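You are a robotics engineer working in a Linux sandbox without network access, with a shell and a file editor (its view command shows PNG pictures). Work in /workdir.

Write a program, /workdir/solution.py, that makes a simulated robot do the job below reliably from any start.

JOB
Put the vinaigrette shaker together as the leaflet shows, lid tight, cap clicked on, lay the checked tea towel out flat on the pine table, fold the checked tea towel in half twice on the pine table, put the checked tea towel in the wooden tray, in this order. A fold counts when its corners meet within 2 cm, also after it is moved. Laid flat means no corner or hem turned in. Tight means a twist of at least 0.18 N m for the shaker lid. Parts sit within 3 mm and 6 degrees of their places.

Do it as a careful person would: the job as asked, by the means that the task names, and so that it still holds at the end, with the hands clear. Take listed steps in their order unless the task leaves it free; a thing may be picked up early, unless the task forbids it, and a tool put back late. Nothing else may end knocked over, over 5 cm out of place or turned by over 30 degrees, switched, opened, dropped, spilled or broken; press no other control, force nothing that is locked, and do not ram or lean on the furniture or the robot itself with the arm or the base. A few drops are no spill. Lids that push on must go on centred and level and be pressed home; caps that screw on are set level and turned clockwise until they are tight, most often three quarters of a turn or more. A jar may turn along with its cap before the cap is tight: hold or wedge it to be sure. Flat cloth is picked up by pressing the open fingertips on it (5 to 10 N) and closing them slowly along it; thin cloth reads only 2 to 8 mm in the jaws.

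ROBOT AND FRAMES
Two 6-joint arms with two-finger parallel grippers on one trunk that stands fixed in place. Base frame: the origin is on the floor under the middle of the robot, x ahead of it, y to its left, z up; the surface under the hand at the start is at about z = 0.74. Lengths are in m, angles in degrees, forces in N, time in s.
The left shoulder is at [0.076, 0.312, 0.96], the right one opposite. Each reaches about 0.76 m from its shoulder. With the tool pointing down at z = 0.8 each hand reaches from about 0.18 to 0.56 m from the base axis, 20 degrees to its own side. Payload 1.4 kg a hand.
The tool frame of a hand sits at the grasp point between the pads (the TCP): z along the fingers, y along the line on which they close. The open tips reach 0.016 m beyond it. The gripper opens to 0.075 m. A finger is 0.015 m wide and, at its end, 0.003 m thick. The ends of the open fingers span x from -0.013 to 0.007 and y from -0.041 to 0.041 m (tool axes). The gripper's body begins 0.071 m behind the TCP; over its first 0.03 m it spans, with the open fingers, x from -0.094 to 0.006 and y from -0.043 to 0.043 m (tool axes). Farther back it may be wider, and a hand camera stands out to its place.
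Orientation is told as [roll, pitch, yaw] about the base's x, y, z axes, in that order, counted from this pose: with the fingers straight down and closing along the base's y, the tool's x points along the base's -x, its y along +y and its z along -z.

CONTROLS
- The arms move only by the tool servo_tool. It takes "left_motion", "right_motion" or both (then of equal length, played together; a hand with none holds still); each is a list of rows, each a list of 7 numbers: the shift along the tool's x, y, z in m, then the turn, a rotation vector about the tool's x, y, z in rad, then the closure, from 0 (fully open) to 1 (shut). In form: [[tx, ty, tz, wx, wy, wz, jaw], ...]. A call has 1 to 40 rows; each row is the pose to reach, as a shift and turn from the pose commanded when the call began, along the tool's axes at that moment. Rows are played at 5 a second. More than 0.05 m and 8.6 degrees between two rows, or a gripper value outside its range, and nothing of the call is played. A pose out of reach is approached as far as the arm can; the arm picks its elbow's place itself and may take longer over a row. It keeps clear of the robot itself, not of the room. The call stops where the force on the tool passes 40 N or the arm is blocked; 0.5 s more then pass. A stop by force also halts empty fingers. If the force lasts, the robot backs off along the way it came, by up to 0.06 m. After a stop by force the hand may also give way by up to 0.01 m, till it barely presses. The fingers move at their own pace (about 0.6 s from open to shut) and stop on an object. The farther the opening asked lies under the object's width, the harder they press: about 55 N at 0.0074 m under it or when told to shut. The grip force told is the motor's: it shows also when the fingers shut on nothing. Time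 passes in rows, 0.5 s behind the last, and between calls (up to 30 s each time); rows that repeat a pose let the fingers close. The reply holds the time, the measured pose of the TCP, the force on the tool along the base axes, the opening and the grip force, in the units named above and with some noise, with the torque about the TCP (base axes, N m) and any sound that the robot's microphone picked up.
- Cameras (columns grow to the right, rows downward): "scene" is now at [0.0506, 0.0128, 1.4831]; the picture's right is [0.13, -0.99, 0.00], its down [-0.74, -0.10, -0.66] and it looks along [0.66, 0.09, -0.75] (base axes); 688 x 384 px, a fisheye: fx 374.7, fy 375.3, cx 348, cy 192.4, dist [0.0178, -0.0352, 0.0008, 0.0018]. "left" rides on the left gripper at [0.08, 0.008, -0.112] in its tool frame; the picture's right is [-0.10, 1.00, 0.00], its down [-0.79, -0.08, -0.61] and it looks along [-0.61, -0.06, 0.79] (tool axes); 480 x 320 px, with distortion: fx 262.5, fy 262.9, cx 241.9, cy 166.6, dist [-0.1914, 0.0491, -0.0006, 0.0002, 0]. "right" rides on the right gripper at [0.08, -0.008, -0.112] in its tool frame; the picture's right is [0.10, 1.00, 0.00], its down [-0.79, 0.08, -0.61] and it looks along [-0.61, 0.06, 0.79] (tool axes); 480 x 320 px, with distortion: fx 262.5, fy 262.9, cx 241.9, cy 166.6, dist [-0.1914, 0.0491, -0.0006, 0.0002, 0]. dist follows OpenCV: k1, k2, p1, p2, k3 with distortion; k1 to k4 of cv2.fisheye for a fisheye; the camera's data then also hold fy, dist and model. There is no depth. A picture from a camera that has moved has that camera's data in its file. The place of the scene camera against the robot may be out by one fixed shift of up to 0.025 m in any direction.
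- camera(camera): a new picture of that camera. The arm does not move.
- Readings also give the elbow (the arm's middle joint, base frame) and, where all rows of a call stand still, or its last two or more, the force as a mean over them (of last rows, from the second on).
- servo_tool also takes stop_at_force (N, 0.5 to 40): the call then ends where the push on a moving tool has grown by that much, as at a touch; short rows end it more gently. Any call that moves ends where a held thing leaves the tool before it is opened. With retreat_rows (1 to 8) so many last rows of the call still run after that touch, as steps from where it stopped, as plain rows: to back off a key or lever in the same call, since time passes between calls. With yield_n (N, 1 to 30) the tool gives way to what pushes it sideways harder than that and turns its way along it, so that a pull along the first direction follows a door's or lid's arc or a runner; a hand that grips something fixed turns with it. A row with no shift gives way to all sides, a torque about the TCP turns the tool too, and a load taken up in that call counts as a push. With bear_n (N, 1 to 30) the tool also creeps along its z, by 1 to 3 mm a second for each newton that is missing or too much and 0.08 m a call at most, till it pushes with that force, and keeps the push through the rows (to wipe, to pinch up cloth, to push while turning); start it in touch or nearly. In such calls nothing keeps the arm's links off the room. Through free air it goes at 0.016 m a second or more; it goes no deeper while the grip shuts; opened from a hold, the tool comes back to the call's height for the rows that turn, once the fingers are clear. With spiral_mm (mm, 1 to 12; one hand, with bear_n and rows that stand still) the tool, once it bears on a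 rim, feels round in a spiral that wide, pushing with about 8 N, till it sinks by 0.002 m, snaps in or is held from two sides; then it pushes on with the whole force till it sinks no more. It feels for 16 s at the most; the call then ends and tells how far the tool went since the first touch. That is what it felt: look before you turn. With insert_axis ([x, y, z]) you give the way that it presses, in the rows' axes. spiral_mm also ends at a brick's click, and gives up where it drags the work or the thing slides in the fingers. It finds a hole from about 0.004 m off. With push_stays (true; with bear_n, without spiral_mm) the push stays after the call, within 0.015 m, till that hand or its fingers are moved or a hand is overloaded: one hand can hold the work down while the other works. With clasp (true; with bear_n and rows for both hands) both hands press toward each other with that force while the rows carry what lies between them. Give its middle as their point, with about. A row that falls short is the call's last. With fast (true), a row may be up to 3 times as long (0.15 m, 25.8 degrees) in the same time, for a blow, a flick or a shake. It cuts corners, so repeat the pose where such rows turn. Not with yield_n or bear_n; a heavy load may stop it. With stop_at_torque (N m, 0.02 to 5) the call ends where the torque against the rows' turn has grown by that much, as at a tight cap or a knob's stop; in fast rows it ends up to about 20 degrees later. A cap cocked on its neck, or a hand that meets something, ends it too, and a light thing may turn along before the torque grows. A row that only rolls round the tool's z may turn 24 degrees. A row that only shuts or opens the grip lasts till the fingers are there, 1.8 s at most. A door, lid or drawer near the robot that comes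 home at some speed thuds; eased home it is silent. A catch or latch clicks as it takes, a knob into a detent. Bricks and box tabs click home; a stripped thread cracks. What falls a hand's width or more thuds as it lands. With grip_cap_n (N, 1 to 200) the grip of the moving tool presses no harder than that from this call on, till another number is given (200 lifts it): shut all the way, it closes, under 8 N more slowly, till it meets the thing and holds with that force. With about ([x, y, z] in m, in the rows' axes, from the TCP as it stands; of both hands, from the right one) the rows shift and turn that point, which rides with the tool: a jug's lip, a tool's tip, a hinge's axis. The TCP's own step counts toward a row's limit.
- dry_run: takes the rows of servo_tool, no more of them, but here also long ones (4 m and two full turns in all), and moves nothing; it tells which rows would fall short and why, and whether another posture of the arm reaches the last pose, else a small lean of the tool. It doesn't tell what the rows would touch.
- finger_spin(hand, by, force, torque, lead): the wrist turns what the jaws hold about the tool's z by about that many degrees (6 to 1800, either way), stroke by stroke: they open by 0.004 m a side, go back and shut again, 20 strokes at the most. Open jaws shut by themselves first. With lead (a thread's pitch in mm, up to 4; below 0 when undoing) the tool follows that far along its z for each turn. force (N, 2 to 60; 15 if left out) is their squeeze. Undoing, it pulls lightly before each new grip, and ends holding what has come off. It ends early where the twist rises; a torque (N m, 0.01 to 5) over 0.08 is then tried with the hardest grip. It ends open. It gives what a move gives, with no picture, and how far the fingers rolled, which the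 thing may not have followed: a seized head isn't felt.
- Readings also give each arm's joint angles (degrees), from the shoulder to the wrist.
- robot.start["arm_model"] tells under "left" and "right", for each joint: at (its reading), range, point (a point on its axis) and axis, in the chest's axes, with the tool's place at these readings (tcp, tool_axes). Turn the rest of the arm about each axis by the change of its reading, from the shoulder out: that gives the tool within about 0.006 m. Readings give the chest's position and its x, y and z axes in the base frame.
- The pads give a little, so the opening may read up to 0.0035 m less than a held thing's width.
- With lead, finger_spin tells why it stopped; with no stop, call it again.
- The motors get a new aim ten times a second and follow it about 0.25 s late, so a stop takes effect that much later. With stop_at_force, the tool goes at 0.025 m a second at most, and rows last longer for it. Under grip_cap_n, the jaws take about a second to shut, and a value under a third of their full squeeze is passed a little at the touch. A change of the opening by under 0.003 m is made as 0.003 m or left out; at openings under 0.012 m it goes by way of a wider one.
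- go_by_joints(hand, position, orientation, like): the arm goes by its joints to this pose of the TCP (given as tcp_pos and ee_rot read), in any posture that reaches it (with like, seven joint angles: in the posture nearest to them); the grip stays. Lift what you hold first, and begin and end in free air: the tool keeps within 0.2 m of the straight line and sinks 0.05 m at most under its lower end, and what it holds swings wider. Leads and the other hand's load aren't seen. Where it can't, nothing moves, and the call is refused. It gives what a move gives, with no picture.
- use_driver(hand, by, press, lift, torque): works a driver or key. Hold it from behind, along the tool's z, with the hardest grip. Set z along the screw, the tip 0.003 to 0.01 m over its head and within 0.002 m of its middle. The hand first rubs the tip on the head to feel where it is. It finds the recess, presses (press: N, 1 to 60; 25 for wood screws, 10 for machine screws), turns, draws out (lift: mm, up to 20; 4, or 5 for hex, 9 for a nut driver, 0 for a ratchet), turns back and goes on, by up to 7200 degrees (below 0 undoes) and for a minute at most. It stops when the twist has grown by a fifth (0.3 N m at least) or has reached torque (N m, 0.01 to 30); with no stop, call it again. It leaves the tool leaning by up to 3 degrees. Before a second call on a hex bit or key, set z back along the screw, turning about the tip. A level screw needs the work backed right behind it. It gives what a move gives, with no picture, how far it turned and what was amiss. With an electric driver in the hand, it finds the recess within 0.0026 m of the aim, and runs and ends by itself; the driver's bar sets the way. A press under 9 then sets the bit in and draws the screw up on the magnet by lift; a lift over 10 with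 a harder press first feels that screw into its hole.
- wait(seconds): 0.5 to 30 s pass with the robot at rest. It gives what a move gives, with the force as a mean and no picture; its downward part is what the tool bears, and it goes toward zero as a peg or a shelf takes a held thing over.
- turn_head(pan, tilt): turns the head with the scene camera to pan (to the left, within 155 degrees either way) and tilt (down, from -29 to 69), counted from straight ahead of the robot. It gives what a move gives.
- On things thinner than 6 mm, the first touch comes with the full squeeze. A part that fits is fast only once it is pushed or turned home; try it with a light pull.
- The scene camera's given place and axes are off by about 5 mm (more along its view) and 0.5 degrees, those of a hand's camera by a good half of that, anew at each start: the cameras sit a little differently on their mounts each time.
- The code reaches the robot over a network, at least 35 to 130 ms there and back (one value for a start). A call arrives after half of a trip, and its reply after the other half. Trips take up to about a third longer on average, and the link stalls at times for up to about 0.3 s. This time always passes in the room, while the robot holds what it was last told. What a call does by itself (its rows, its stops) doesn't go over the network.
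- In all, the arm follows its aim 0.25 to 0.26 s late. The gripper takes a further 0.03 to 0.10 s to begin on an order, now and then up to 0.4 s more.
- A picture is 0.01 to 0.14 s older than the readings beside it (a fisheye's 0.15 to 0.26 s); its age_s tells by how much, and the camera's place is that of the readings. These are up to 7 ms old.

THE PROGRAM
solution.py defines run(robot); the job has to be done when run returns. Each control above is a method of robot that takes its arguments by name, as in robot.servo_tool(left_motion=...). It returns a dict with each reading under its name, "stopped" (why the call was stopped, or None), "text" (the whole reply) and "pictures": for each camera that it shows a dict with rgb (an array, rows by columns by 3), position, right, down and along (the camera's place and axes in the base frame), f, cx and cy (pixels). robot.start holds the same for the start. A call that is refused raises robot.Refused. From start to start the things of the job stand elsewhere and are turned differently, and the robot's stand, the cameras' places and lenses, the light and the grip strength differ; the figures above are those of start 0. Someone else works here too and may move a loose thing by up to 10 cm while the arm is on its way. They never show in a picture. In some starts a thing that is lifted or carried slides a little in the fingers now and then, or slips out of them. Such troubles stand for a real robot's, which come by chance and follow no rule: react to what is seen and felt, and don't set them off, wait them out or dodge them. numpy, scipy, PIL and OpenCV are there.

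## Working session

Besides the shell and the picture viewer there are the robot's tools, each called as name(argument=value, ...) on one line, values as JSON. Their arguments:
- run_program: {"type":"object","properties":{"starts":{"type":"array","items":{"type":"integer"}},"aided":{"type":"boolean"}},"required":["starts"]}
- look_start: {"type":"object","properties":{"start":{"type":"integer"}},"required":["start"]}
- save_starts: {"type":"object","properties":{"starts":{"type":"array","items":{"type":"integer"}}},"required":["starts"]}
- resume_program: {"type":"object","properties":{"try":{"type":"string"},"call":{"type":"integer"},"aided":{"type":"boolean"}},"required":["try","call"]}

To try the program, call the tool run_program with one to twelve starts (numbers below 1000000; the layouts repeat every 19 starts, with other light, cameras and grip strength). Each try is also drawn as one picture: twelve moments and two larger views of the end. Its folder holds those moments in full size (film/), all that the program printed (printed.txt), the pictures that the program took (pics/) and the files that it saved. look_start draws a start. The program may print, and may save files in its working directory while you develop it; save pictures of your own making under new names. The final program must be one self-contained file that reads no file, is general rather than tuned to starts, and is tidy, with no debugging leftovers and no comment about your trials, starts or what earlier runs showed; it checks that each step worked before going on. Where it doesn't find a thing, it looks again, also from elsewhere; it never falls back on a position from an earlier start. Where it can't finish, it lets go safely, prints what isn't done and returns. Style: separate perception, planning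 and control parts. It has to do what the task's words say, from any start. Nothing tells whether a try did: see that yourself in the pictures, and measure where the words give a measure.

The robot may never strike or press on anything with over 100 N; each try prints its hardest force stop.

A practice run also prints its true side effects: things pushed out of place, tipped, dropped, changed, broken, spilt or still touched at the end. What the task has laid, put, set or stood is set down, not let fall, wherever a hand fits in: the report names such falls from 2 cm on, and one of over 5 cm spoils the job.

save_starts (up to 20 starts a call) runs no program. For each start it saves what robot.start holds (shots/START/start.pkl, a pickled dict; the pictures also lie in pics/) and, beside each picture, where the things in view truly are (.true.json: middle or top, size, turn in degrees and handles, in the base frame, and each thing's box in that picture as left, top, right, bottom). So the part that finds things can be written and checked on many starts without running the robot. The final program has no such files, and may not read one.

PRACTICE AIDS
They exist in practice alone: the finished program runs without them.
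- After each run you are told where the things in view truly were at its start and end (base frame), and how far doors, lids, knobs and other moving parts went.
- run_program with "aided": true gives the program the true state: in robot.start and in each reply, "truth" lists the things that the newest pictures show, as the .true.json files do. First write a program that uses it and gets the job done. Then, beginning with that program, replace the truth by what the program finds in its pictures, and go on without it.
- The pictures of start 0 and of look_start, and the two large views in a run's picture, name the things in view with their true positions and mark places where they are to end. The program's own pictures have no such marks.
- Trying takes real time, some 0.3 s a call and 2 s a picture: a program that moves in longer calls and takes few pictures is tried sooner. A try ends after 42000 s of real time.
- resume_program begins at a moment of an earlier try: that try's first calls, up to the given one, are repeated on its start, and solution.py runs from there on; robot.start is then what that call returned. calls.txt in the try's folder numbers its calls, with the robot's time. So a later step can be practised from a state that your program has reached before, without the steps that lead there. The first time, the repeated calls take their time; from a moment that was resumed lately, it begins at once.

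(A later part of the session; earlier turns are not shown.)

View /workdir/view/a.png

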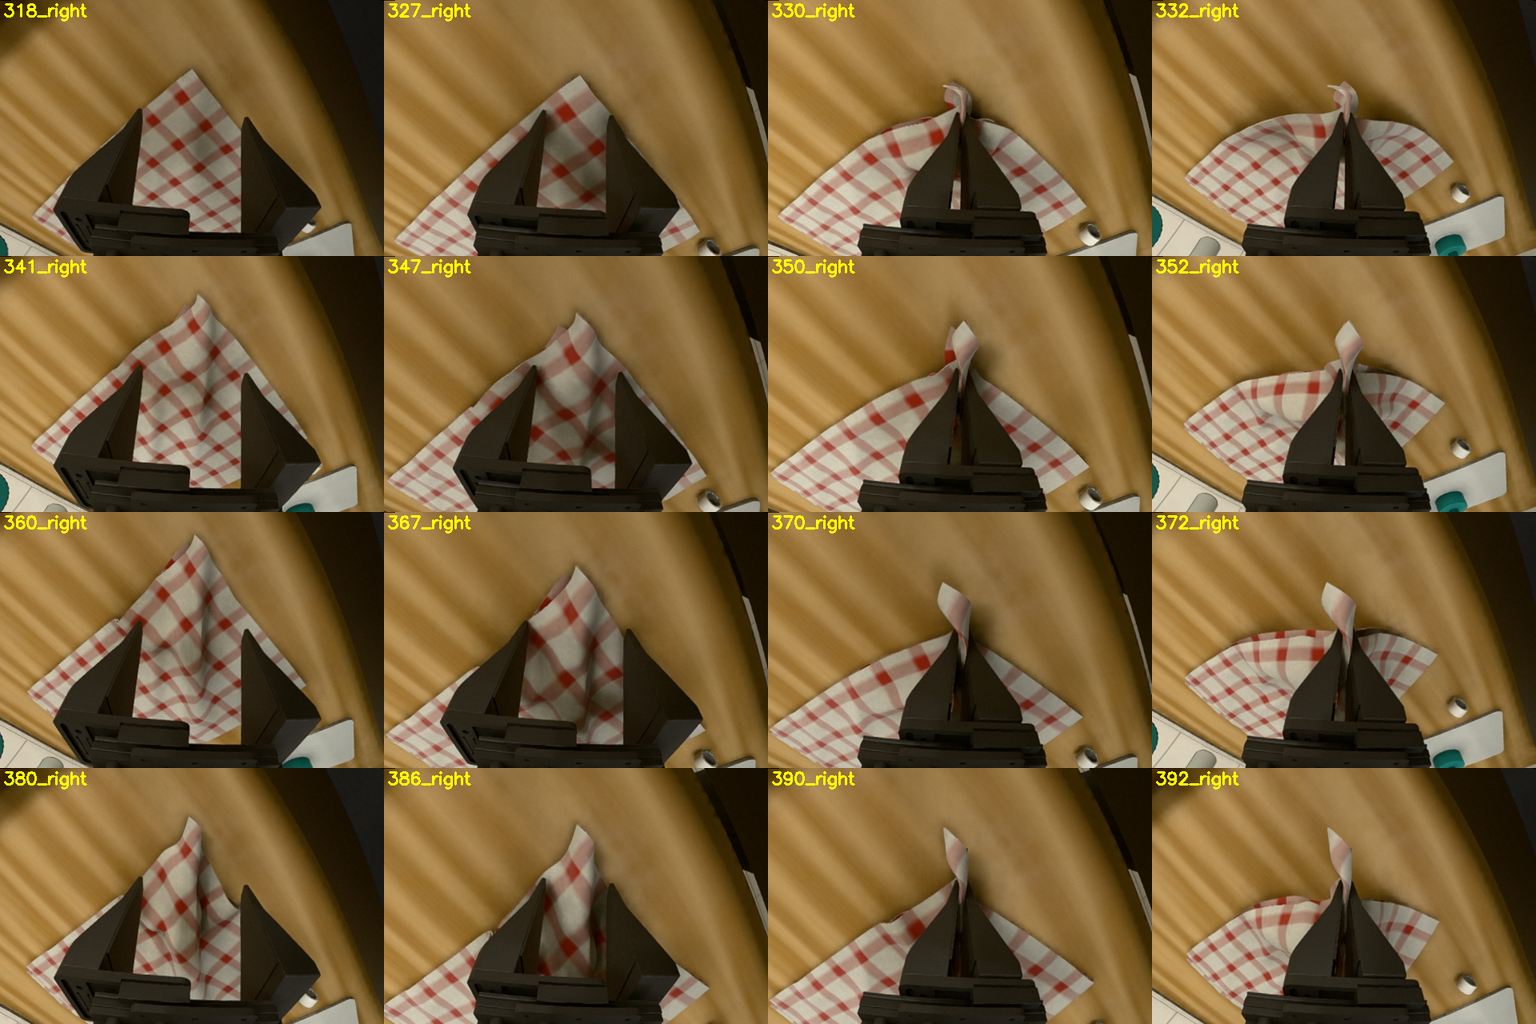

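```bash
cd /workdir/runs; for r in 110 111 112 113 114; do echo == $r; cut -c1-170 ${r}_start159/printed.txt; done; grep -h "fold1 0\|fold2 \|lay2" 109*/trace.txt | cut -c1-150
```

```text
== 110
[283] 0.06 59 59 13 u [6 6 9 9] v [1 0 -2 -2] slip [0 0]
[285] 0.045 44 44 14 u [13 13 16 16] v [1 0 -2 -2] slip [0 0]
[287] 0.03 28 28 14 u [23 24 24 25] v [0 -1 -2 -2] slip [-1 -1]
[289] 0.02 19 20 14 u [27 27 28 28] v [0 -1 -1 -1] slip [0 0]
[292] 0.013 13 13 5 u [27 26 29 28] v [2 2 0 1] slip [1 1]
[295] 0 4 3 5 u [28 25 33 26] v [1 2 0 3] slip [3 7]
[297] up 4 3 -1 u [26 24 39 33] v [2 3 -3 0] slip [2 6]
[300] 0.04 4 3 -2 u [43 40 42 36] v [-4 -3 -3 0] slip [3 6]
[303] 0.09 4 3 -2 u [89 86 81 74] v [-6 -6 -4 -2] slip [3 7]
[309] lay [[0 4] [-3 16] [18 7]] z [6 1 1 1] max 23
[315] fold2 [188, 250] [[-1 5] [-6 19] [17 11]] z [6 1 1 1] max 24
real 287 calls 315
== 111
[285] 0.014 13 13 3 u [31 28 30 29] v [-1 -1 -2 -1] slip [3 1]
[287] risen 13 12 -1 u [28 25 29 28] v [3 3 -1 -1] slip [3 1]
[289] shut 2 10 0 u [28 25 29 28] v [4 4 -1 -1] slip [3 1]
[292] 0.04 2 10 -2 u [27 25 28 27] v [4 4 0 1] slip [2 1]
[295] 0.09 2 4 -1 u [61 53 50 49] v [1 9 3 8] slip [8 1]
[301] lay [[-61 90] [47 119] [18 16]] z [7 1 1 6] max 128
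[307] fold2 [244, 258] [[-68 88] [44 120] [15 17]] z [7 1 1 7] max 128
real 226 calls 307
== 112
[282] 0 4 4 18 u [30 26 34 31] v [3 3 1 2] slip [4 3]
[284] up 4 4 -1 u [30 26 33 31] v [3 3 1 2] slip [4 2]
[287] 0.09 4 4 -2 u [81 77 85 81] v [-1 0 1 2] slip [4 4]
[293] lay [[-2 2] [-3 17] [23 7]] z [6 1 1 1] max 29
[299] fold2 [188, 251] [[0 2] [-2 17] [25 6]] z [7 1 1 1] max 29
real 218 calls 299
== 113
[285] 0 7 6 27 u [51 29 33 30] v [-4 3 1 2] slip [22 3]
[287] up 3 3 -1 u [60 38 28 25] v [-6 -1 6 7] slip [22 3]
[290] 0.09 3 3 -2 u [111 91 79 74] v [-14 -7 1 3] slip [20 5]
[296] lay [[-14 10] [-24 27] [0 22]] z [4 1 1 1] max 36
[302] fold2 [192, 252] [[-12 9] [-23 27] [1 21]] z [5 1 1 1] max 35
real 250 calls 302
== 114
[287] held 4 3 -1 u [31 27 32 28] v [2 2 0 2] slip [4 4]
[293] lay -170 40 0.01 0.015 80 hang [51 48 40 63] [[-14 -6] [-33 -25] [-15 -16]] z [1 6 1 3] max 41
[297] lay -170 40 0.01 0.015 0 hang [60 55 46 67] [[-17 -6] [-38 -19] [-22 -11]] z [1 4 1 2] max 42
[301] lay -170 40 0.03 0.025 80 hang [64 63 60 87] [[-12 -4] [-21 -19] [-1 -11]] z [1 7 3 5] max 28
[307] lay -140 40 0.01 0.015 85 hang [57 55 52 78] [[-12 -5] [-20 -25] [0 -14]] z [1 7 2 5] max 32
[313] [[-13 -6] [-21 -25] [0 -13]] z [1 7 2 5] max 32
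real 525 calls 313
[346] fold1 0.056 1.5 [365, 248] [3 -2] [11 -8] z [1 1 1 4]
[388] lay2 0 15 0.02 0.01 0.014 0.4 [[-23 13] [-20 19] [4 4]] z [4 1 2 1] max 28
[392] lay2 1 15 0 0.02 0.014 0.15 [[-23 12] [-19 16] [4 4]] z [4 1 1 1] max 28
[396] lay2 2 45 0.02 0.02 0.014 0.15 [[-22 13] [-21 17] [2 6]] z [4 1 1 1] max 27
[400] lay2 3 40 0.025 0.015 0.008 0.4 [[-23 12] [-23 18] [0 6]] z [4 1 1 1] max 30
[406] fold2 20 0.006 3 0 [193, 249] [[-24 12] [-23 18] [-1 7]] z [4 1 1 1] max 30
[336] fold1 0.056 4 [365, 248] [4 9] [1 5] z [1 2 1 4]
[361] lay2 0 45 0.02 0.02 0.014 0.15 [[-17 9] [-15 15] [13 3]] z [2 1 1 1] max 31
[365] lay2 1 45 0.05 0.01 0.004 0.9 [[-16 9] [-16 13] [-5 9]] z [3 2 1 1] max 21
[369] lay2 2 15 0.05 0.02 0.004 0.4 [[-17 8] [-17 10] [-5 7]] z [4 2 1 1] max 20
[373] lay2 3 40 0.025 0.015 0.008 0.4 [[-16 9] [-16 12] [-4 8]] z [5 2 1 1] max 20
[381] fold2 20 0.012 3 0.05 [187, 249] [[-17 7] [-17 11] [-7 8]] z [5 2 1 1] max 21
[269] fold1 0.056 1.5 [364, 249] [0 -7] [5 -6] z [1 5 1 2]
[290] lay2 0 15 0 0.02 0.014 0.15 [[2 1] [1 12] [25 3]] z [6 1 1 1] max 26
[294] lay2 1 15 0.02 0.01 0.004 0.15 [[2 1] [2 9] [24 0]] z [8 1 1 2] max 25
[298] lay2 2 45 0.05 0.02 0.014 0.4 [[0 1] [0 10] [21 3]] z [7 1 1 2] max 22
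[302] lay2 3 40 0.025 0.015 0.008 0.4 [[2 1] [0 9] [23 2]] z [7 1 1 2] max 25
[308] fold2 20 0.012 3 0 [187, 252] [[1 2] [-1 10] [22 2]] z [8 1 1 2] max 24
[294] fold1 0.074 1.5 [363, 250] [1 -1] [9 -5] z [1 5 1 7]
[337] lay2 0 15 0.05 0.01 0.014 0.15 [[-53 121] [42 146] [8 -5]] z [2 1 1 1] max 154
[341] lay2 1 15 0.02 0.02 0.004 0.4 [[-23 120] [35 152] [12 -6]] z [1 1 1 1] max 160
[345] lay2 2 45 0.05 0.01 0.004 0.4 [[-45 136] [36 157] [7 -5]] z [2 2 1 1] max 164
[349] lay2 3 40 0.025 0.015 0.008 0.4 [[-35 138] [30 156] [13 -4]] z [1 1 1 1] max 162
[357] fold2 20 0.006 3 0.05 [215, 252] [[-33 140] [36 152] [15 -11]] z [1 1 1 1] max 165
```

```bash
cd /workdir/dev; cp y4.py y6.py; cat >> y6.py <<'EOF'
def H(job,force=14,gap=0.074,inset=0.02,pitch=10,last=0.009,pull=2,wipe=0,shift=(0,0)):
    rig=job.rig; L,R=rig.arms; S=Sheet(job.survey(),0); a=C(); ORD[0]=np.lexsort((a[:,2],a[:,0]>a[:,0].mean())); C0[:]=rel(S.yaw),S.yaw
    def pinch(inwards,sags):
        job.work_jaws({a:a.target for a in rig.arms},last,rows=5); st(job,last)
        trace('grip',LOG['calls'][-2][2]['right_grip_force'],LOG['calls'][-2][2]['left_grip_force'],level=0)
        rig.straight({a:a.pose.raised(0.006) for a in rig.arms},pace=0.01)
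        job.grips.update({arm:Grip(station_of(arm),inward,sags[arm]) for arm,inward in inwards.items()})
    job.pinch=pinch; job.RIDGE_GAP,job.RIDGE_FORCE=gap,force; drop,crease,way=job.take_again(S,inset,pitch,shift); del job.pinch
    job.lift_doubled(0.09,pull); st(job,0.09); trace('grip',LOG['calls'][-2][2]['right_grip_force'],LOG['calls'][-2][2]['left_grip_force'],level=0)
    d=abs(rel(C0[1])-C0[0])[:,0]
    if d.min()<0.06: raise Trouble('lost')
    span=job.lift_doubled(drop+0.045,pull)
    job.lay_doubled(span,drop,crease,way,pull,40,0.04,0.015); trace('lay',two(),level=0)
    job.leave_crease(way,wipe); S=Sheet(job.survey(),way); trace('fold2',mm(S.size),two(),level=0); mark('fold2',job); return S
def fence(job,S,axis,stroke,aside=0.014,force=6):
    rig=job.rig; L,R=rig.arms; c=S.corner(-1,-1); push,side=(S.yaw,S.yaw+90)[::1-2*axis]
    point=c.tip+heading(push)*0.029+heading(side)*aside
    pose=plan_ridge(R,point,side,job.room,0.074,0,15); job.hover({R:pose}); cloth=job.glance(R,c.tip)
    offs=[cloth.edge_offset(c.tip,heading(b),-heading(a),(0.01,0.05),0.03) or 0 for a,b in ((push,side),(side,push))]
    pose=pose.shifted(-heading(push)*offs[0]-heading(side)*offs[1])
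    job.press_on({R:pose},0.074,force); job.level([R],0.074); rig.look(R); a=two(S.yaw)
    job.work_jaws({R:R.target},0.066-stroke,5); rig.look(R); b=two(S.yaw)
    rig.relax(R); job.release(R,gap=R.gap+0.004); rig.look(R); park(rig,R); S=Sheet(job.survey(),S.yaw)
    trace('fence',axis,mm(offs),round(yaw_of(pose)),a,b,two(S.yaw),level=0); return S
EOF
python3 dry.py y6.py Folder 'S=Sheet(job.survey(),-35); fence(job,S,0,0.02); fence(job,S,1,0.01)' 112_start159:fold2; ./mk.sh y6.py Folder 'S=H(job); S=fence(job,S,0,0.02); mark("fenced",job)' 109_start159:afold1
```

```text
[0] fence 0 [3, 0] 55 [[0 -2] [-2 15] [25 4]] z [1 7 1 1] max 29 [[0 -2] [-2 15] [25 4]] z [1 7 1 1] max 29 [[0 -2] [-2 15] [25 4]] z [1 7 1 1] max 29
[0] fence 1 [0, 3] -35 [[0 -2] [-2 15] [25 4]] z [1 7 1 1] max 29 [[0 -2] [-2 15] [25 4]] z [1 7 1 1] max 29 [[0 -2] [-2 15] [25 4]] z [1 7 1 1] max 29
rows 181
resume 109_start159 call 269 t 692.8
```

resume_program(try="109_start159", call=269, aided=true)

```text
start 159: the program ran to its end; ended at 726 s after 20 calls; force stops 0; side effects: checked towel is still touched; picture: runs/118_start159/film.png
truly, at the start (base frame, m): vinaigrette shaker middle [0.412, 0.199, 0.807], turned 68.0 degrees; strainer insert middle [0.397, 0.331, 0.754], turned -109.0 degrees; shaker lid middle [0.308, 0.271, 0.766], turned 86.0 degrees; spout cap middle [0.28, 0.192, 0.753], turned -58.0 degrees; checked tea towel middle [0.34, -0.112, 0.767], its own corners [[0.363, -0.172, 0.741], [0.219, -0.064, 0.741], [0.258, -0.163, 0.745], [0.501, -0.062, 0.741]], 16% lying open; pine table top [0.535, -0.1, 0.74], turned -90.0 degrees; linen tray top [0.331, -0.417, 0.745], turned -102.0 degrees; prep board middle [0.312, 0.282, 0.743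], turned -100.0 degrees; wooden tray middle [0.331, -0.417, 0.755], turned -102.0 degrees
truly, at the end (base frame, m): strainer insert middle [0.397, 0.331, 0.754], turned -109.0 degrees; shaker lid middle [0.315, 0.288, 0.766], turned 83.0 degrees; spout cap middle [0.242, 0.142, 0.753], turned 121.0 degrees; checked tea towel middle [0.42, 0.007, 0.759], its own corners [[0.275, -0.103, 0.744], [0.271, -0.1, 0.741], [0.568, -0.094, 0.741], [0.556, -0.101, 0.742]], 38% lying open; pine table top [0.535, -0.1, 0.74], turned -90.0 degrees; linen tray top [0.331, -0.417, 0.745], turned -102.0 degrees; prep board middle [0.312, 0.282, 0.743], turned -100.0 degrees; wooden tray middle [0.331, -0.417, 0.755], turned -102.0 degrees; shaker leaflet middle [0.758, -0.026, 0.873], turned -87.0 degrees
[285] 0.009 9 9 5 u [36 24 26 22] v [0 4 4 6] slip [12 4]
[285] grip 3 1.7
[289] 0.09 8 9 -2 u [40 29 35 30] v [39 43 36 39] slip [11 5]
[289] grip 0.2 0.1
[289] ent call last):
  File "solution.py", line 3141, in debug_run
    try: body(robot)
         ~~~~^^^^^^^
  File "solution.py", line 3263, in body
    S=H(job); S=fence(job,S,0,0.02); mark("fenced",job)
  File "solution.py", line 3247, in H
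    if d.min()<0.06: raise Trouble('lost')
                     ^^^^^^^^^^^^^^^^^^^^^
<run_path>.Trouble: lost

real 91 calls 289
```

```bash
cd /workdir/dev; grep -v settle ../runs/118_start159/trace.txt | grep "level\|pressed"; python3 p.py 118 4 0.8 2 0
```

```text
[279] pressed [([-5, 0, 2], (14.1)), ([-3, 0, -1], (15.2))]
[281] level [[30, 23, 3], [-37, -7, -6]]
6
```

View /workdir/view/a.png

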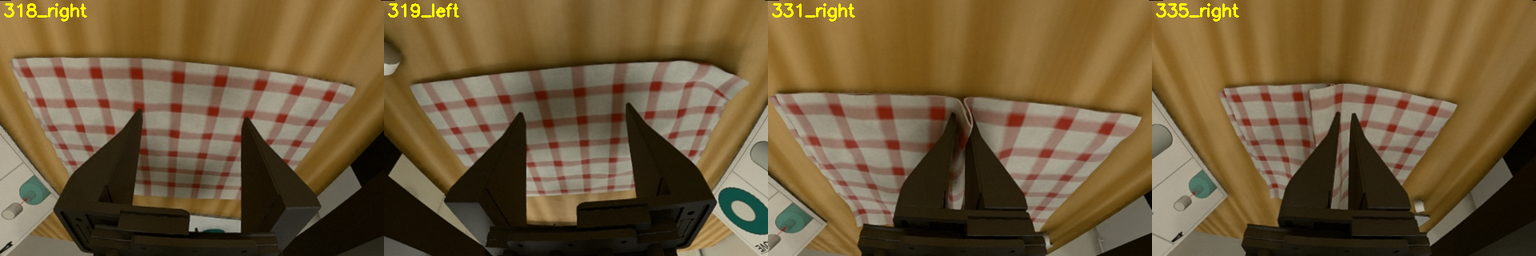

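```bash
cd /workdir/dev; sed -i 's/last,rows=5); st/last,rows=2); st/' y6.py; ./mk.sh y6.py Folder 'S=H(job,last=0); S=fence(job,S,0,0.02); mark("fenced",job); S=fence(job,S,1,0.01)' 109_start159:afold1
```

```text
resume 109_start159 call 269 t 692.8
```

resume_program(try="109_start159", call=269, aided=true)

```text
start 159: the program ran to its end; ended at 845 s after 73 calls; force stops 0; side effects: none; picture: runs/119_start159/film.png
truly, at the start (base frame, m): vinaigrette shaker middle [0.412, 0.199, 0.807], turned 68.0 degrees; strainer insert middle [0.397, 0.331, 0.754], turned -109.0 degrees; shaker lid middle [0.308, 0.271, 0.766], turned 86.0 degrees; spout cap middle [0.28, 0.192, 0.753], turned -58.0 degrees; checked tea towel middle [0.34, -0.112, 0.767], its own corners [[0.363, -0.172, 0.741], [0.219, -0.064, 0.741], [0.258, -0.163, 0.745], [0.501, -0.062, 0.741]], 16% lying open; pine table top [0.535, -0.1, 0.74], turned -90.0 degrees; linen tray top [0.331, -0.417, 0.745], turned -102.0 degrees; prep board middle [0.312, 0.282, 0.743], turned -100.0 degrees; wooden tray middle [0.331, -0.417, 0.755], turned -102.0 degrees
truly, at the end (base frame, m): vinaigrette shaker middle [0.346, 0.449, 0.8], turned 108.0 degrees; strainer insert middle [0.397, 0.331, 0.754], turned -109.0 degrees; shaker lid middle [0.315, 0.288, 0.766], turned 83.0 degrees; spout cap middle [0.242, 0.142, 0.753], turned 121.0 degrees; checked tea towel middle [0.423, -0.057, 0.745], its own corners [[0.281, -0.105, 0.749], [0.277, -0.086, 0.741], [0.284, -0.088, 0.742], [0.3, -0.113, 0.741]], 27% lying open; pine table top [0.535, -0.1, 0.74], turned -90.0 degrees; linen tray top [0.331, -0.417, 0.745], turned -102.0 degrees; wooden tray middle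 [0.331, -0.417, 0.755], turned -102.0 degrees; prep board middle [0.312, 0.282, 0.743], turned -100.0 degrees
[283] 0 4 6 14 u [35 22 28 23] v [1 5 3 6] slip [13 5]
[283] grip 47.5 8.4
[287] 0.09 4 3 -2 u [89 77 79 73] v [-2 4 3 5] slip [12 6]
[287] grip 47.6 55.3
[293] lay [[-16 14] [-8 14] [22 7]] z [5 1 1 1] max 38
[299] fold2 [193, 251] [[-16 14] [-7 16] [22 7]] z [5 1 1 1] max 38
[324] fence 0 [7, 3] 56 [[-16 15] [-7 16] [22 7]] z [7 1 1 2] max 38 [[5 13] [2 15] [16 5]] z [22 2 1 6] max 26 [[-13 15] [-6 18] [22 6]] z [8 1 2 1] max 36
[342] fence 1 [6, 8] -36 [[-13 14] [-5 17] [21 4]] z [6 1 2 1] max 36 [[-13 4] [-7 8] [21 -3]] z [8 1 2 2] max 35 [[-14 13] [-7 16] [20 4]] z [9 1 2 1] max 35
real 442 calls 342
```

```bash
cd /workdir/dev; grep -v settle ../runs/119_start159/trace.txt | grep "level\|pressed\|hanging\|>"; python3 p.py 119 4 0.8 4 0
```

```text
[279] pressed [([-1, 1, 3], (14.2)), ([-4, 0, -1], (14.9))]
[281] level [[38, 26, 11], [-33, -13, -16]]
[291] hanging [[184, -39, 43], [203, -32, 25], [210, -42, 25], [205, -47, 44]] []
[306] pressed [([0, 0, 6], (6.3))]
[314] level [[-20, -26, -22, -22, -28, -30, 18, 22, 10]]
[330] pressed [([-2, 0, 4], (7.5))]
[332] level [[32, 40, -2]]
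19
```

View /workdir/view/a.png

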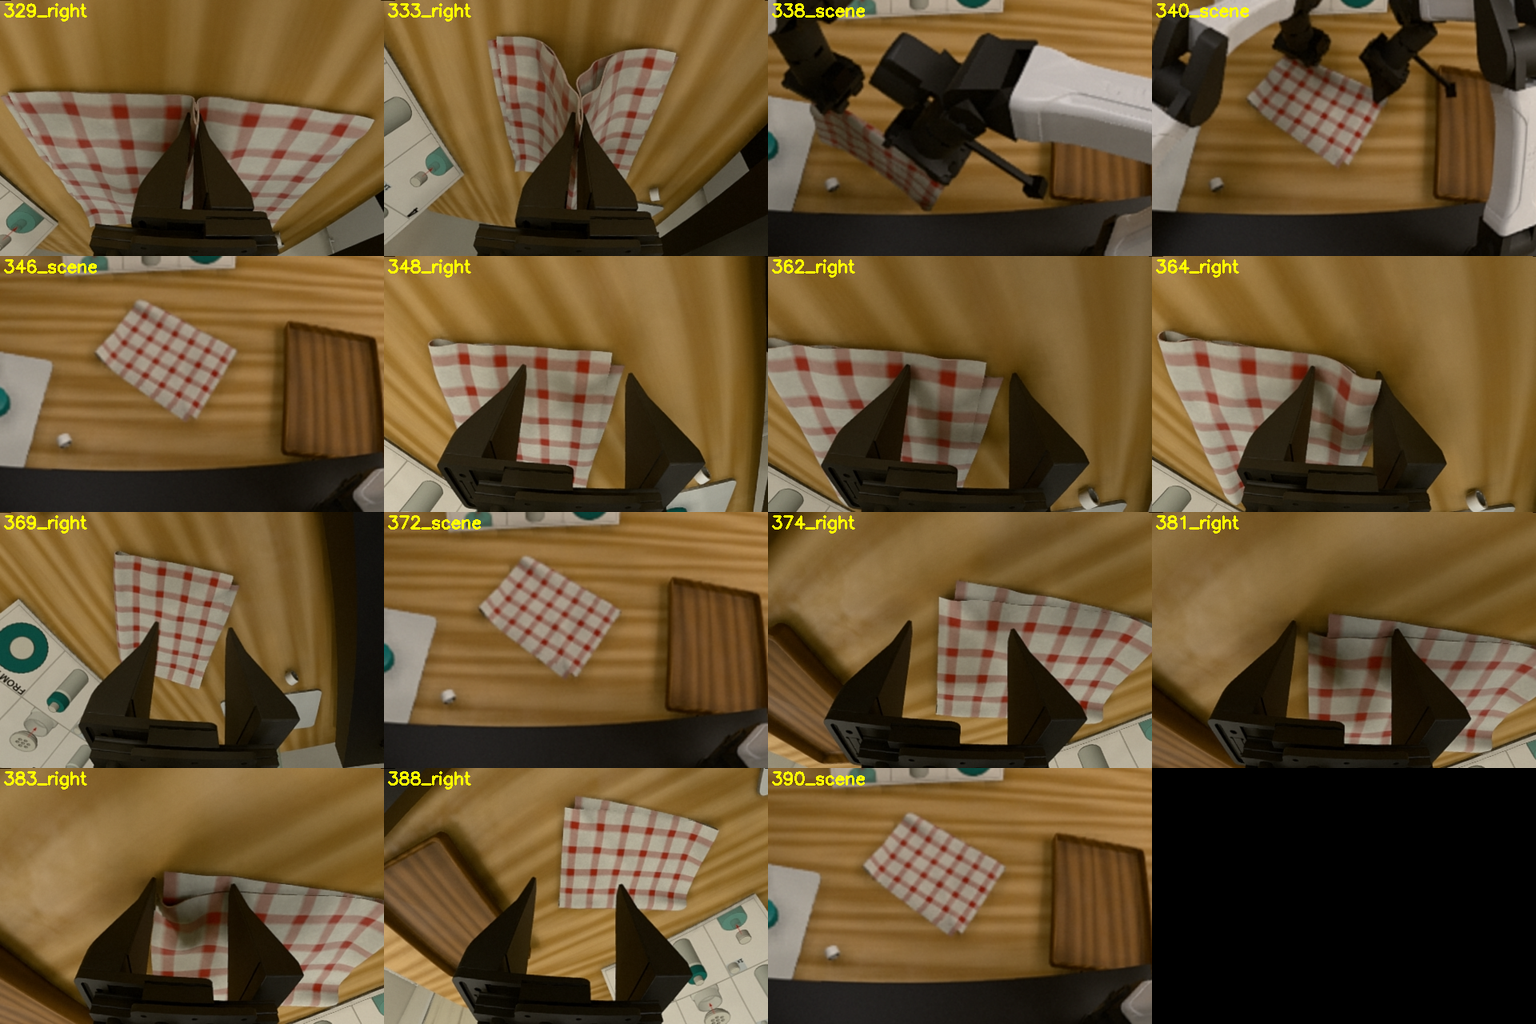

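```bash
cd /workdir/dev; python3 - <<'EOF'
s=open('y5.py').read()
s=s.replace("corners={arm:S.corner(-1,arm.side) for arm in rig.arms}","corners={arm:S.corner(-1,arm.side) for arm in (R,L)}")
s=s.replace("job.pinch({arm:bearing(c.inward)},sags)\n    trace","job.pinch({arm:bearing(c.inward)},sags)\n        if R.opening<0.0027: raise Trouble('single')\n    trace")
open('y5.py','w').write(s)
EOF
python3 dry.py y5.py Spreader 'import fake; fake.FakeRig._servo=(lambda f:lambda s,arms,m,o:[f(s,arms,m,o),[setattr(a,"opening",max(a.gap,0.004)) for a in arms]][0])(fake.FakeRig._servo); take(job,0.042,0.056); lower_corners=lambda job:[Corner(vec(0.3,0.045,TABLE),UP),Corner(vec(0.3,-0.205,TABLE),UP)]; slay(job); print("\n".join(l for l in LOG["lines"] if "carry" in l or "poses" in l))' 109_start159:afold1 2>&1 | cut -c1-200;  ./mk.sh y5.py Spreader 'take(job,0.042,0.056); slay(job); leave(job)' 109_start159:afold1
```

```text
[0] start u [0 7 -349 -356] v [0 4 -4 -3] z [2 1 1 5] max 363 at [590 -141]
[0] before held [[-25 -32 -4] [-32 -31 0]] (56.0) 74.9
  guard 0.0 20 21 0.049 [array([0.265, 0.065, 0.821])]
  guard 0.0 0 5 0.042 [array([0.266, 0.067, 0.776])]
  guard 0.0 0 4 0.032 [array([0.266, 0.066, 0.76 ])]
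  guard 0.0 0 2 0.032 [array([0.266, 0.066, 0.76 ])]
  guard 0.0 0 2 0.032 [array([0.266, 0.066, 0.76 ])]
  guard 0.0 0 3 0.032 [array([0.266, 0.066, 0.76 ])]
  guard 0.0 0 1 0.036 [array([0.266, 0.066, 0.766])]
[0] pinched held [[-25 -32 -10] [-32 -31 -6]] 4.0 4.0
  guard 0.0 0 6 0.02 [array([0.287, 0.071, 0.867]), array([ 0.286, -0.122,  0.858])]
[0] apex u [0 7 -349 -356] v [0 4 -6 -5] z [2 1 1 5] max 363 at [591 -137] {} 0 250
[0] down 0 0.035 0 u [0 7 -349 -356] v [0 4 -6 -5] z [2 1 1 5] max 363 at [591 -137] slid [0, 0] held [[-107 11 -15] [-114 12 -11]] 4.0 4.0 [0, 0, 0]
[0] poses [(45, [-6, -6]), (-45, [-11, 11])] 0
[0] carry 0.007 [(16, 14, -45, 0), (43, 40, 45, 0)]
[0] carry 0.036 [(28, 28, -45, 0), (40, 30, 45, 0)]
[0] carry 0.035 [(37, 36, -45, 0), (28, 24, 45, 0)]
[0] carry 0.035 [(42, 32, -45, 0), (30, 30, 45, 0)]
rows 189
resume 109_start159 call 269 t 692.8
```

```bash
cd /workdir/dev; python3 - <<'EOF'
from ed import *
sub('src/30_planning.py','''    bodies = [norm(points - np.clip(points, *np.transpose(box))).min() for box in BODY_BOXES]
''','''    beyond = [abs(points - np.mean(box, 1)) - np.ptp(box, axis=1) / 2 for box in BODY_BOXES]
    bodies = [(norm(np.maximum(each, 0)) + np.minimum(each.max(1), 0)).min() + 0.018 for each in beyond]
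''')
EOF
cat > /tmp/pre.py <<'EOF'
import fake; fake.FakeRig._servo=(lambda f:lambda s,arms,m,o:[f(s,arms,m,o),[setattr(a,"opening",max(a.gap,0.004)) for a in arms]][0])(fake.FakeRig._servo)
EOF
sed -i 's/a.opening=max(a.gap,0.002)/a.opening=max(a.gap,0.004)/' fake.py
python3 dry.py y5.py Spreader 'take(job,0.042,0.056); lower_corners=lambda job:[Corner(vec(0.3,0.045,TABLE),UP),Corner(vec(0.3,-0.205,TABLE),UP)]; slay(job); print("\n".join(l for l in LOG["lines"] if "carry" in l or "poses" in l))' 109_start159:afold1 2>&1 | cut -c1-200
```

```text
[0] start u [0 7 -349 -356] v [0 4 -4 -3] z [2 1 1 5] max 363 at [590 -141]
[0] before held [[-25 -32 -4] [-32 -31 0]] (56.0) 74.9
  guard 0.021 20 21 0.049 [array([0.265, 0.065, 0.821])]
  guard 0.009 4 5 0.042 [array([0.266, 0.067, 0.776])]
  guard 0.007 0 4 0.032 [array([0.266, 0.066, 0.76 ])]
  guard 0.01 0 2 0.032 [array([0.266, 0.066, 0.76 ])]
  guard 0.01 0 2 0.032 [array([0.266, 0.066, 0.76 ])]
  guard 0.01 2 3 0.032 [array([0.266, 0.066, 0.76 ])]
  guard 0.009 0 1 0.036 [array([0.266, 0.066, 0.766])]
[0] pinched held [[-25 -32 -10] [-32 -31 -6]] 4.0 4.0
  guard 0.014 0 6 0.031 [array([0.284, 0.07 , 0.868]), array([ 0.289, -0.121,  0.861])]
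[0] apex u [0 7 -349 -356] v [0 4 -6 -5] z [2 1 1 5] max 363 at [591 -137] {} 0 250
[0] down 0 0.035 0 u [0 7 -349 -356] v [0 4 -6 -5] z [2 1 1 5] max 363 at [591 -137] slid [0, 0] held [[-107 11 -15] [-114 12 -11]] 4.0 4.0 [0, 0, 0]
[0] poses [(45, [-6, -6]), (-45, [-11, 11])] 0
[0] carry 0.036 [(9, 7, -45, 0), (38, 36, 38, 0)]
[0] carry 0.036 [(24, 24, -45, 0), (36, 31, 45, 0)]
[0] carry 0.036 [(30, 29, -45, 0), (27, 20, 45, 0)]
[0] carry 0.035 [(36, 30, -45, 0), (25, 25, 45, 0)]
rows 189
```

```bash
cd /workdir/dev; python3 - <<'EOF'
from ed import *
sub('src/30_planning.py',""".min() + 0.018 for each in beyond]""",""".min() for each in beyond]""")
sub('src/30_planning.py',"""np.ptp(box, axis=1) / 2 for box in BODY_BOXES]""","""np.ptp(box, axis=1) / 2 for box in SNUG_BOXES]""")
sub('src/30_planning.py',"""this.to_base(BODY_POINTS[::3]))""","""this.to_base(SNUG_POINTS))""")
sub('src/30_planning.py',"""

def gripper_points(gap):""","""SNUG_BOXES = [((-0.095, 0.008), (-0.045, 0.045), (-0.16, -0.07)), ((-0.08, -0.008), (-0.08, 0.08), (-0.14, -0.09)), BODY_BOXES[1]]
SNUG_POINTS = np.vstack([box_points(*box) for box in SNUG_BOXES])[::3]


def gripper_points(gap):""")
s=open('y5.py').read()
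s=s.replace("c.tip+c.inward*inset,astride(c,False),job.room,gap) for arm,c in corners.items()}","c.tip+c.inward*(inset-0.008*(arm is L)),astride(c,False),job.room,gap) for arm,c in corners.items()}").replace("job.width=0.2475-2*job.inset","job.width=0.2475-2*job.inset+0.005")
open('y5.py','w').write(s)
EOF
sed -n 18,26p src/30_planning.py
python3 dry.py y5.py Spreader 'take(job,0.042,0.056); lower_corners=lambda job:[Corner(vec(0.3,0.045,TABLE),UP),Corner(vec(0.3,-0.205,TABLE),UP)]; slay(job); print("\n".join(l for l in LOG["lines"] if "carry" in l or "poses" in l)); leave(job)' 109_start159:afold1 2>&1 | cut -c1-200;  ./mk.sh y5.py Spreader 'take(job,0.042,0.056); slay(job); leave(job)' 109_start159:afold1
```

```text
BODY_BOXES = [((-0.095, 0.012), (-0.08, 0.08), (-0.16, -0.066)), ((0.02, 0.095), (-0.022, 0.022), (-0.14, -0.097))]
BODY_POINTS = np.vstack([box_points(*box) for box in BODY_BOXES])
BODY_CORNERS = np.array([corner for box in BODY_BOXES for corner in itertools.product(*box)])
SNUG_BOXES = [((-0.095, 0.008), (-0.045, 0.045), (-0.16, -0.07)), ((-0.08, -0.008), (-0.08, 0.08), (-0.14, -0.09)), BODY_BOXES[1]]
SNUG_POINTS = np.vstack([box_points(*box) for box in SNUG_BOXES])[::3]


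[0] start u [0 7 -349 -356] v [0 4 -4 -3] z [2 1 1 5] max 363 at [590 -141]
[0] before held [[-25 -32 -4] [-32 -31 0]] (56.0) 74.9
  guard 0.025 4 5 0.039 [array([0.261, 0.072, 0.776])]
  guard 0.025 0 4 0.027 [array([0.261, 0.072, 0.76 ])]
  guard 0.027 0 1 0.031 [array([0.261, 0.072, 0.766])]
[0] pinched held [[-25 -32 -10] [-32 -31 -6]] 4.0 4.0
[0] apex u [0 7 -349 -356] v [0 4 -6 -5] z [2 1 1 5] max 363 at [591 -137] {} 0 250
[0] down 0 0.035 0 u [0 7 -349 -356] v [0 4 -6 -5] z [2 1 1 5] max 363 at [591 -137] slid [0, 0] held [[-107 14 -15] [-114 15 -11]] 4.0 4.0 [0, 0, 0]
[0] poses [(45, [-6, -6]), (-45, [-11, 11])] 0
[0] carry 0.036 [(14, 13, -45, 0), (39, 39, 48, 0)]
[0] carry 0.036 [(24, 24, -45, 0), (38, 29, 45, 0)]
[0] carry 0.036 [(29, 28, -45, 0), (24, 19, 45, 0)]
[0] carry 0.036 [(30, 30, -45, 0), (20, 20, 45, 0)]
[0] fold2 [364, 249] u [0 7 -349 -356] v [0 4 -6 -5] z [2 1 1 5] max 363 at [591 -137]
[0] patted2 [364, 249] u [0 7 -349 -356] v [0 4 -6 -5] z [2 1 1 5] max 363 at [591 -137]
rows 350
resume 109_start159 call 269 t 692.8
```

resume_program(try="109_start159", call=269, aided=true)

```text
start 159: the program ran to its end; ended at 728 s after 19 calls; force stops 0; side effects: checked towel is still touched; picture: runs/120_start159/film.png
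truly, at the start (base frame, m): vinaigrette shaker middle [0.412, 0.199, 0.807], turned 68.0 degrees; strainer insert middle [0.397, 0.331, 0.754], turned -109.0 degrees; shaker lid middle [0.308, 0.271, 0.766], turned 86.0 degrees; spout cap middle [0.28, 0.192, 0.753], turned -58.0 degrees; checked tea towel middle [0.34, -0.112, 0.767], its own corners [[0.363, -0.172, 0.741], [0.219, -0.064, 0.741], [0.258, -0.163, 0.745], [0.501, -0.062, 0.741]], 16% lying open; pine table top [0.535, -0.1, 0.74], turned -90.0 degrees; linen tray top [0.331, -0.417, 0.745], turned -102.0 degrees; prep board middle [0.312, 0.282, 0.743], turned -100.0 degrees; wooden tray middle [0.331, -0.417, 0.755], turned -102.0 degrees
truly, at the end (base frame, m): vinaigrette shaker middle [0.346, 0.449, 0.8], turned 108.0 degrees; shaker lid middle [0.315, 0.288, 0.766], turned 83.0 degrees; spout cap middle [0.242, 0.142, 0.753], turned 121.0 degrees; checked tea towel middle [0.399, -0.029, 0.745], its own corners [[0.251, -0.145, 0.754], [0.233, -0.125, 0.751], [0.568, -0.148, 0.741], [0.561, -0.152, 0.742]], 46% lying open; pine table top [0.535, -0.1, 0.74], turned -90.0 degrees; linen tray top [0.331, -0.417, 0.745], turned -102.0 degrees; prep board middle [0.312, 0.282, 0.743], turned -100.0 degrees; wooden tray middle [0.331, -0.417, 0.755], turned -102.0 degrees
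[270] start u [0 7 -349 -356] v [0 4 -4 -3] z [2 1 1 5] max 363 at [590 -141]
[279] before held [[-19 -31 -6] [-27 -29 -1]] 55.8 74.9
[288] play(tracks, **options)
           ~~~~~~~~~^^^^^^^^^^^^^^^^^^^
  File "solution.py", line 2038, in play
    if self._servo(list(batch), motions, options):
       ~~~~~~~~~~~^^^^^^^^^^^^^^^^^^^^^^^^^^^^^^^
  File "solution.py", line 2056, in _servo
    raise Trouble("the arm fell short of its way")
<run_path>.Trouble: the arm fell short of its way

real 112 calls 288
```

```bash
cd /workdir/dev; grep -v settle ../runs/120_start159/trace.txt | grep "level\|pressed\|hang\|>\|seen" | cut -c1-200; python3 p.py 120 4 0.8 2 0
```

```text
[272] seen [-5, -4, 0] {0: [2, 2, 5], 1: [9, 1, 1]}
[277] pressed [([-1, 3, 6], (13.2))]
[278] level [[16, 11]]
[285] seen [-22, -28, 0] {}
[287]    > left hand out of reach, approached as far as the arm can: row 3 (row 3: the arm would meet the other arm; short by 0.007 m and 0.0 degrees)
[288]    > left hand out of reach, approached as far as the arm can: row 1 (row 1: the arm would meet the other arm; short by 0.017 m and 2.0 degrees)
<run_path>.Trouble: the arm fell short of its way
6
```

View /workdir/view/a.png

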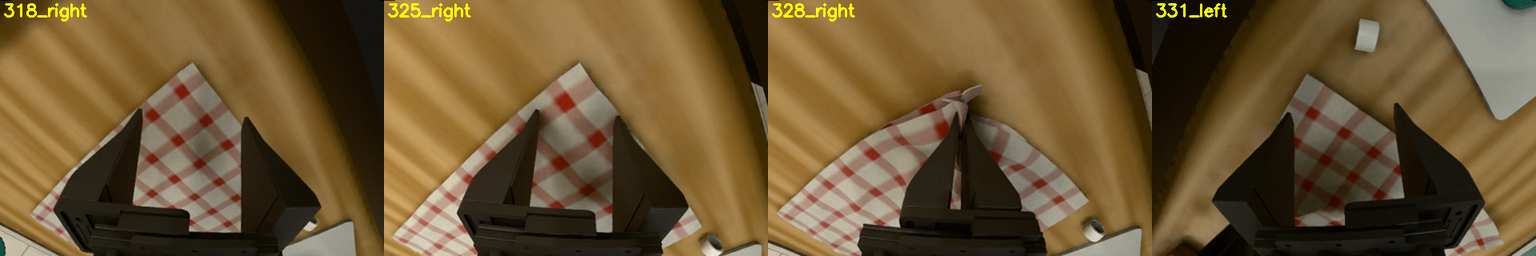

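```bash
cd /workdir/dev; python3 - <<'EOF'
from ed import *
sub('src/30_planning.py',"""BODY_CORNERS = np.array([corner for box in BODY_BOXES for corner in itertools.product(*box)])
""","")
sub('src/30_planning.py',"""for box in SNUG_BOXES])[::3]
""","""for box in SNUG_BOXES])[::3]
BODY_CORNERS = np.array([corner for box in SNUG_BOXES for corner in itertools.product(*box)])
""")
EOF
grep -n BODY_CORNERS src/*; sed -n '1,/^def G/p' y4.py | head -n -1 > y7.py; cat >> y7.py <<'EOF'
def W(job,arch=0.034,shift=(-0.012,-0.004),depth=0.022,height=0.021,lean=45):
    rig=job.rig; L,R=rig.arms; S=Sheet(job.survey(),0); a=C(); ORD[0]=np.lexsort((a[:,2],a[:,0]>a[:,0].mean())); C0[:]=rel(S.yaw),S.yaw; at=[]
    def pinch(inwards,sags):
        at.append(fingertips(R)); job.work_jaws({a:a.target for a in rig.arms},arch,rows=4); st(job,'arch')
        job.work_jaws({L:L.target},0,rows=2); rig.straight({L:L.pose.raised(0.006)},pace=0.01); job.grips[L]=Grip(station_of(L),inwards[L],sags[L])
        rig.straight({R:R.pose.raised(0.008)},pace=0.006,hold=0); rig.straight({R:R.target.raised(0.04)},pace=0.012,gap=0.06); st(job,'free'); at.append(sags[R])
    job.pinch=pinch; job.RIDGE_GAP,job.RIDGE_FORCE=0.074,10; drop,crease,way=job.take_again(S,0.025,0,shift); del job.pinch
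    v=heading(S.yaw+90); sag=at[1]-0.003; point=at_height(at[0]+v*(depth-0.025),TABLE+height+sag); axes=tool_axes(S.yaw,lean,S.yaw+90); pose=Pose(point-axes@TIPS,axes)
    trace('gap',mm(arm_gap(rig.arms,{R:pose})),R.margin(pose),mm(job.room.clearance(pose,0.04)),mm(sag),level=0)
    back=pose.shifted(-0.035*axes[:,2]); rig.straight({R:back.raised(0.015)},gap=0.04,hold=0); rig.straight({R:back}); rig.settle({R:back},within=0.0015,tries=3,way=axes[:,2]); rig.look(R)
    rig.straight({R:pose},pace=0.008); rig.look(R); rig.grip([R],0,rows=5,hold=3); job.grips[R]=Grip(station_of(R),S.yaw+90,sag); st(job,'taken'); rig.look()
    job.lift_doubled(0.09,2); st(job,0.09); rig.look()
    if abs(rel(C0[1])-C0[0])[:,0].min()<0.03 or R.opening<0.0003: raise Trouble('lost')
    return drop+0.018,crease,way
def lay(job,drop,crease,way,pull=2):
    span=job.lift_doubled(drop+0.045,pull); job.rig.look(job.rig.right)
    job.lay_doubled(span,drop,crease,way,pull,20,0.04,0.015,0.012); trace('lay',two(way),level=0); job.rig.look(job.rig.right)
def out(job,way):
    rig=job.rig; L,R=rig.arms; rig.relax(L,R); job.grips.pop(R); job.work_jaws({R:R.target.raised(0.004)},0.014,3)
    rig.straight({R:R.target.shifted(heading(way-90)*0.04+UP*0.006)},pace=0.006); rig.look(R); trace('out',two(way),level=0)
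    job.release(L,R); park(rig); S=Sheet(job.survey(),way); trace('fold2',mm(S.size),two(way),level=0); mark('fold2',job); return S
EOF
python3 dry.py y7.py Folder 'job.check_grips=lambda:0; Trouble=type("T",(Exception,),{})
try: W(job)
except Exception as e: print(repr(e))
lay(job,0.168,vec(0.47,-0.1),-35); out(job,-35); print("\n".join(l for l in LOG["lines"] if "carry" in l))' 109_start159:afold1 2>&1 | cut -c1-200; ./mk.sh y7.py Folder 'job.check_grips=lambda:0; g=W(job); lay(job,*g); out(job,g[2])' 109_start159:afold1
```

```text
src/30_planning.py:24:BODY_CORNERS = np.array([corner for box in SNUG_BOXES for corner in itertools.product(*box)])
src/32_cloth_planning.py:100:        body, wrist = pose.to_base(BODY_CORNERS), pose.to_base(Chain.WRIST) - arm.chain.base
  guard -0.0 27 28 0.048 [array([ 0.406, -0.117,  0.821]), array([0.411, 0.087, 0.825])]
  guard -0.0 0 5 0.148 [array([ 0.407, -0.117,  0.776]), array([0.411, 0.087, 0.78 ])]
  guard 0.0 3 4 0.161 [array([ 0.407, -0.117,  0.76 ]), array([0.411, 0.087, 0.764])]
  guard 0.0 0 2 0.166 [array([ 0.407, -0.117,  0.76 ]), array([0.411, 0.087, 0.764])]
  guard 0.0 0 2 0.166 [array([ 0.407, -0.117,  0.76 ]), array([0.411, 0.087, 0.764])]
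  guard 0.0 0 4 0.166 [array([0.411, 0.087, 0.764]), array([ 0.407, -0.117,  0.76 ])]
[0] arch 34 34 11 u [0 0 0 0] v [0 0 0 0] slip [0 0]
  guard 0.0 0 2 0.166 [array([0.411, 0.087, 0.764])]
  guard 0.002 0 1 0.164 [array([0.411, 0.087, 0.77 ])]
  guard -0.0 1 2 0.173 [array([ 0.407, -0.117,  0.768])]
  guard -0.002 1 5 0.16 [array([ 0.406, -0.118,  0.808])]
[0] free 60 4 0 u [0 0 0 0] v [0 0 0 0] slip [0 0]
[0] gap 133 43.85 14 1
  guard 0.008 0 19 0.126 [array([ 0.406, -0.153,  0.811])]
[0] taken 4 4 0 u [0 0 0 0] v [0 0 0 0] slip [0 0]
[0] 0.09 4 4 0 u [0 0 0 0] v [0 0 0 0] slip [0 0]
T('lost')
  close right [ 0.379 -0.177  0.791] 0.004
[0] lay [[6 3] [292 216] [289 208]] z [5 1 1 2] max 363
  close right [ 0.405 -0.193  0.766] 0.001
  close right [ 0.405 -0.193  0.767] 0.001
  close right [ 0.403 -0.196  0.77 ] 0.001
[0] out [[6 3] [292 216] [289 208]] z [5 1 1 2] max 363
[0] fold2 [364, 249] [[6 3] [292 216] [289 208]] z [5 1 1 2] max 363
[0] carry 0.138 [(9, 9, -90, 0), (45, 45, 0, 0)]
[0] carry 0.139 [(10, 10, -90, 0), (46, 46, 0, 0)]
[0] carry 0.137 [(10, 9, -90, 0), (45, 45, 0, 0)]
[0] carry 0.139 [(14, 14, -90, 0), (48, 48, 0, 0)]
[0] carry 0.088 [(12, 6, -125, 0), (46, 33, -35, 0)]
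[0] carry 0.098 [(13, 13, -125, 0), (45, 38, -35, 0)]
rows 269
resume 109_start159 call 269 t 692.8
```

```bash
cd /workdir/dev; sed -i 's/job.take_again(S,0.025,0,shift)/job.take_again(S,0.025,13,shift)/; s/return drop+0.018,crease,way/return drop+0.018,vec(0.46,-0.03),-15/' y7.py; python3 dry.py y7.py Folder 'job.check_grips=lambda:0; Trouble=type("T",(Exception,),{})
try: W(job)
except Exception as e: print(repr(e))
lay(job,0.168,vec(0.46,-0.03),-15); out(job,-15); print("\n".join(l for l in LOG["lines"] if "carry" in l))' 109_start159:afold1 2>&1 | cut -c1-200; ./mk.sh y7.py Folder 'job.check_grips=lambda:0; g=W(job); lay(job,*g); out(job,g[2])' 109_start159:afold1
```

```text
[0] arch 34 34 11 u [0 0 0 0] v [0 0 0 0] slip [0 0]
[0] free 60 4 0 u [0 0 0 0] v [0 0 0 0] slip [0 0]
[0] gap 133 43.85 14 1
[0] taken 4 4 0 u [0 0 0 0] v [0 0 0 0] slip [0 0]
[0] 0.09 4 4 0 u [0 0 0 0] v [0 0 0 0] slip [0 0]
T('lost')
[0] lay [[7 1] [348 103] [343 97]] z [5 1 1 2] max 363
[0] out [[7 1] [348 103] [343 97]] z [5 1 1 2] max 363
[0] fold2 [364, 249] [[7 1] [348 103] [343 97]] z [5 1 1 2] max 363
[0] carry 0.138 [(9, 9, -90, 0), (45, 45, 0, 0)]
[0] carry 0.139 [(10, 10, -90, 0), (46, 46, 0, 0)]
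[0] carry 0.137 [(10, 9, -90, 0), (45, 45, 0, 0)]
[0] carry 0.139 [(14, 14, -90, 0), (48, 48, 0, 0)]
[0] carry 0.123 [(12, 9, -105, 0), (47, 40, -15, 0)]
[0] carry 0.123 [(13, 13, -105, 0), (46, 38, -15, 0)]
rows 266
resume 109_start159 call 269 t 692.8
```

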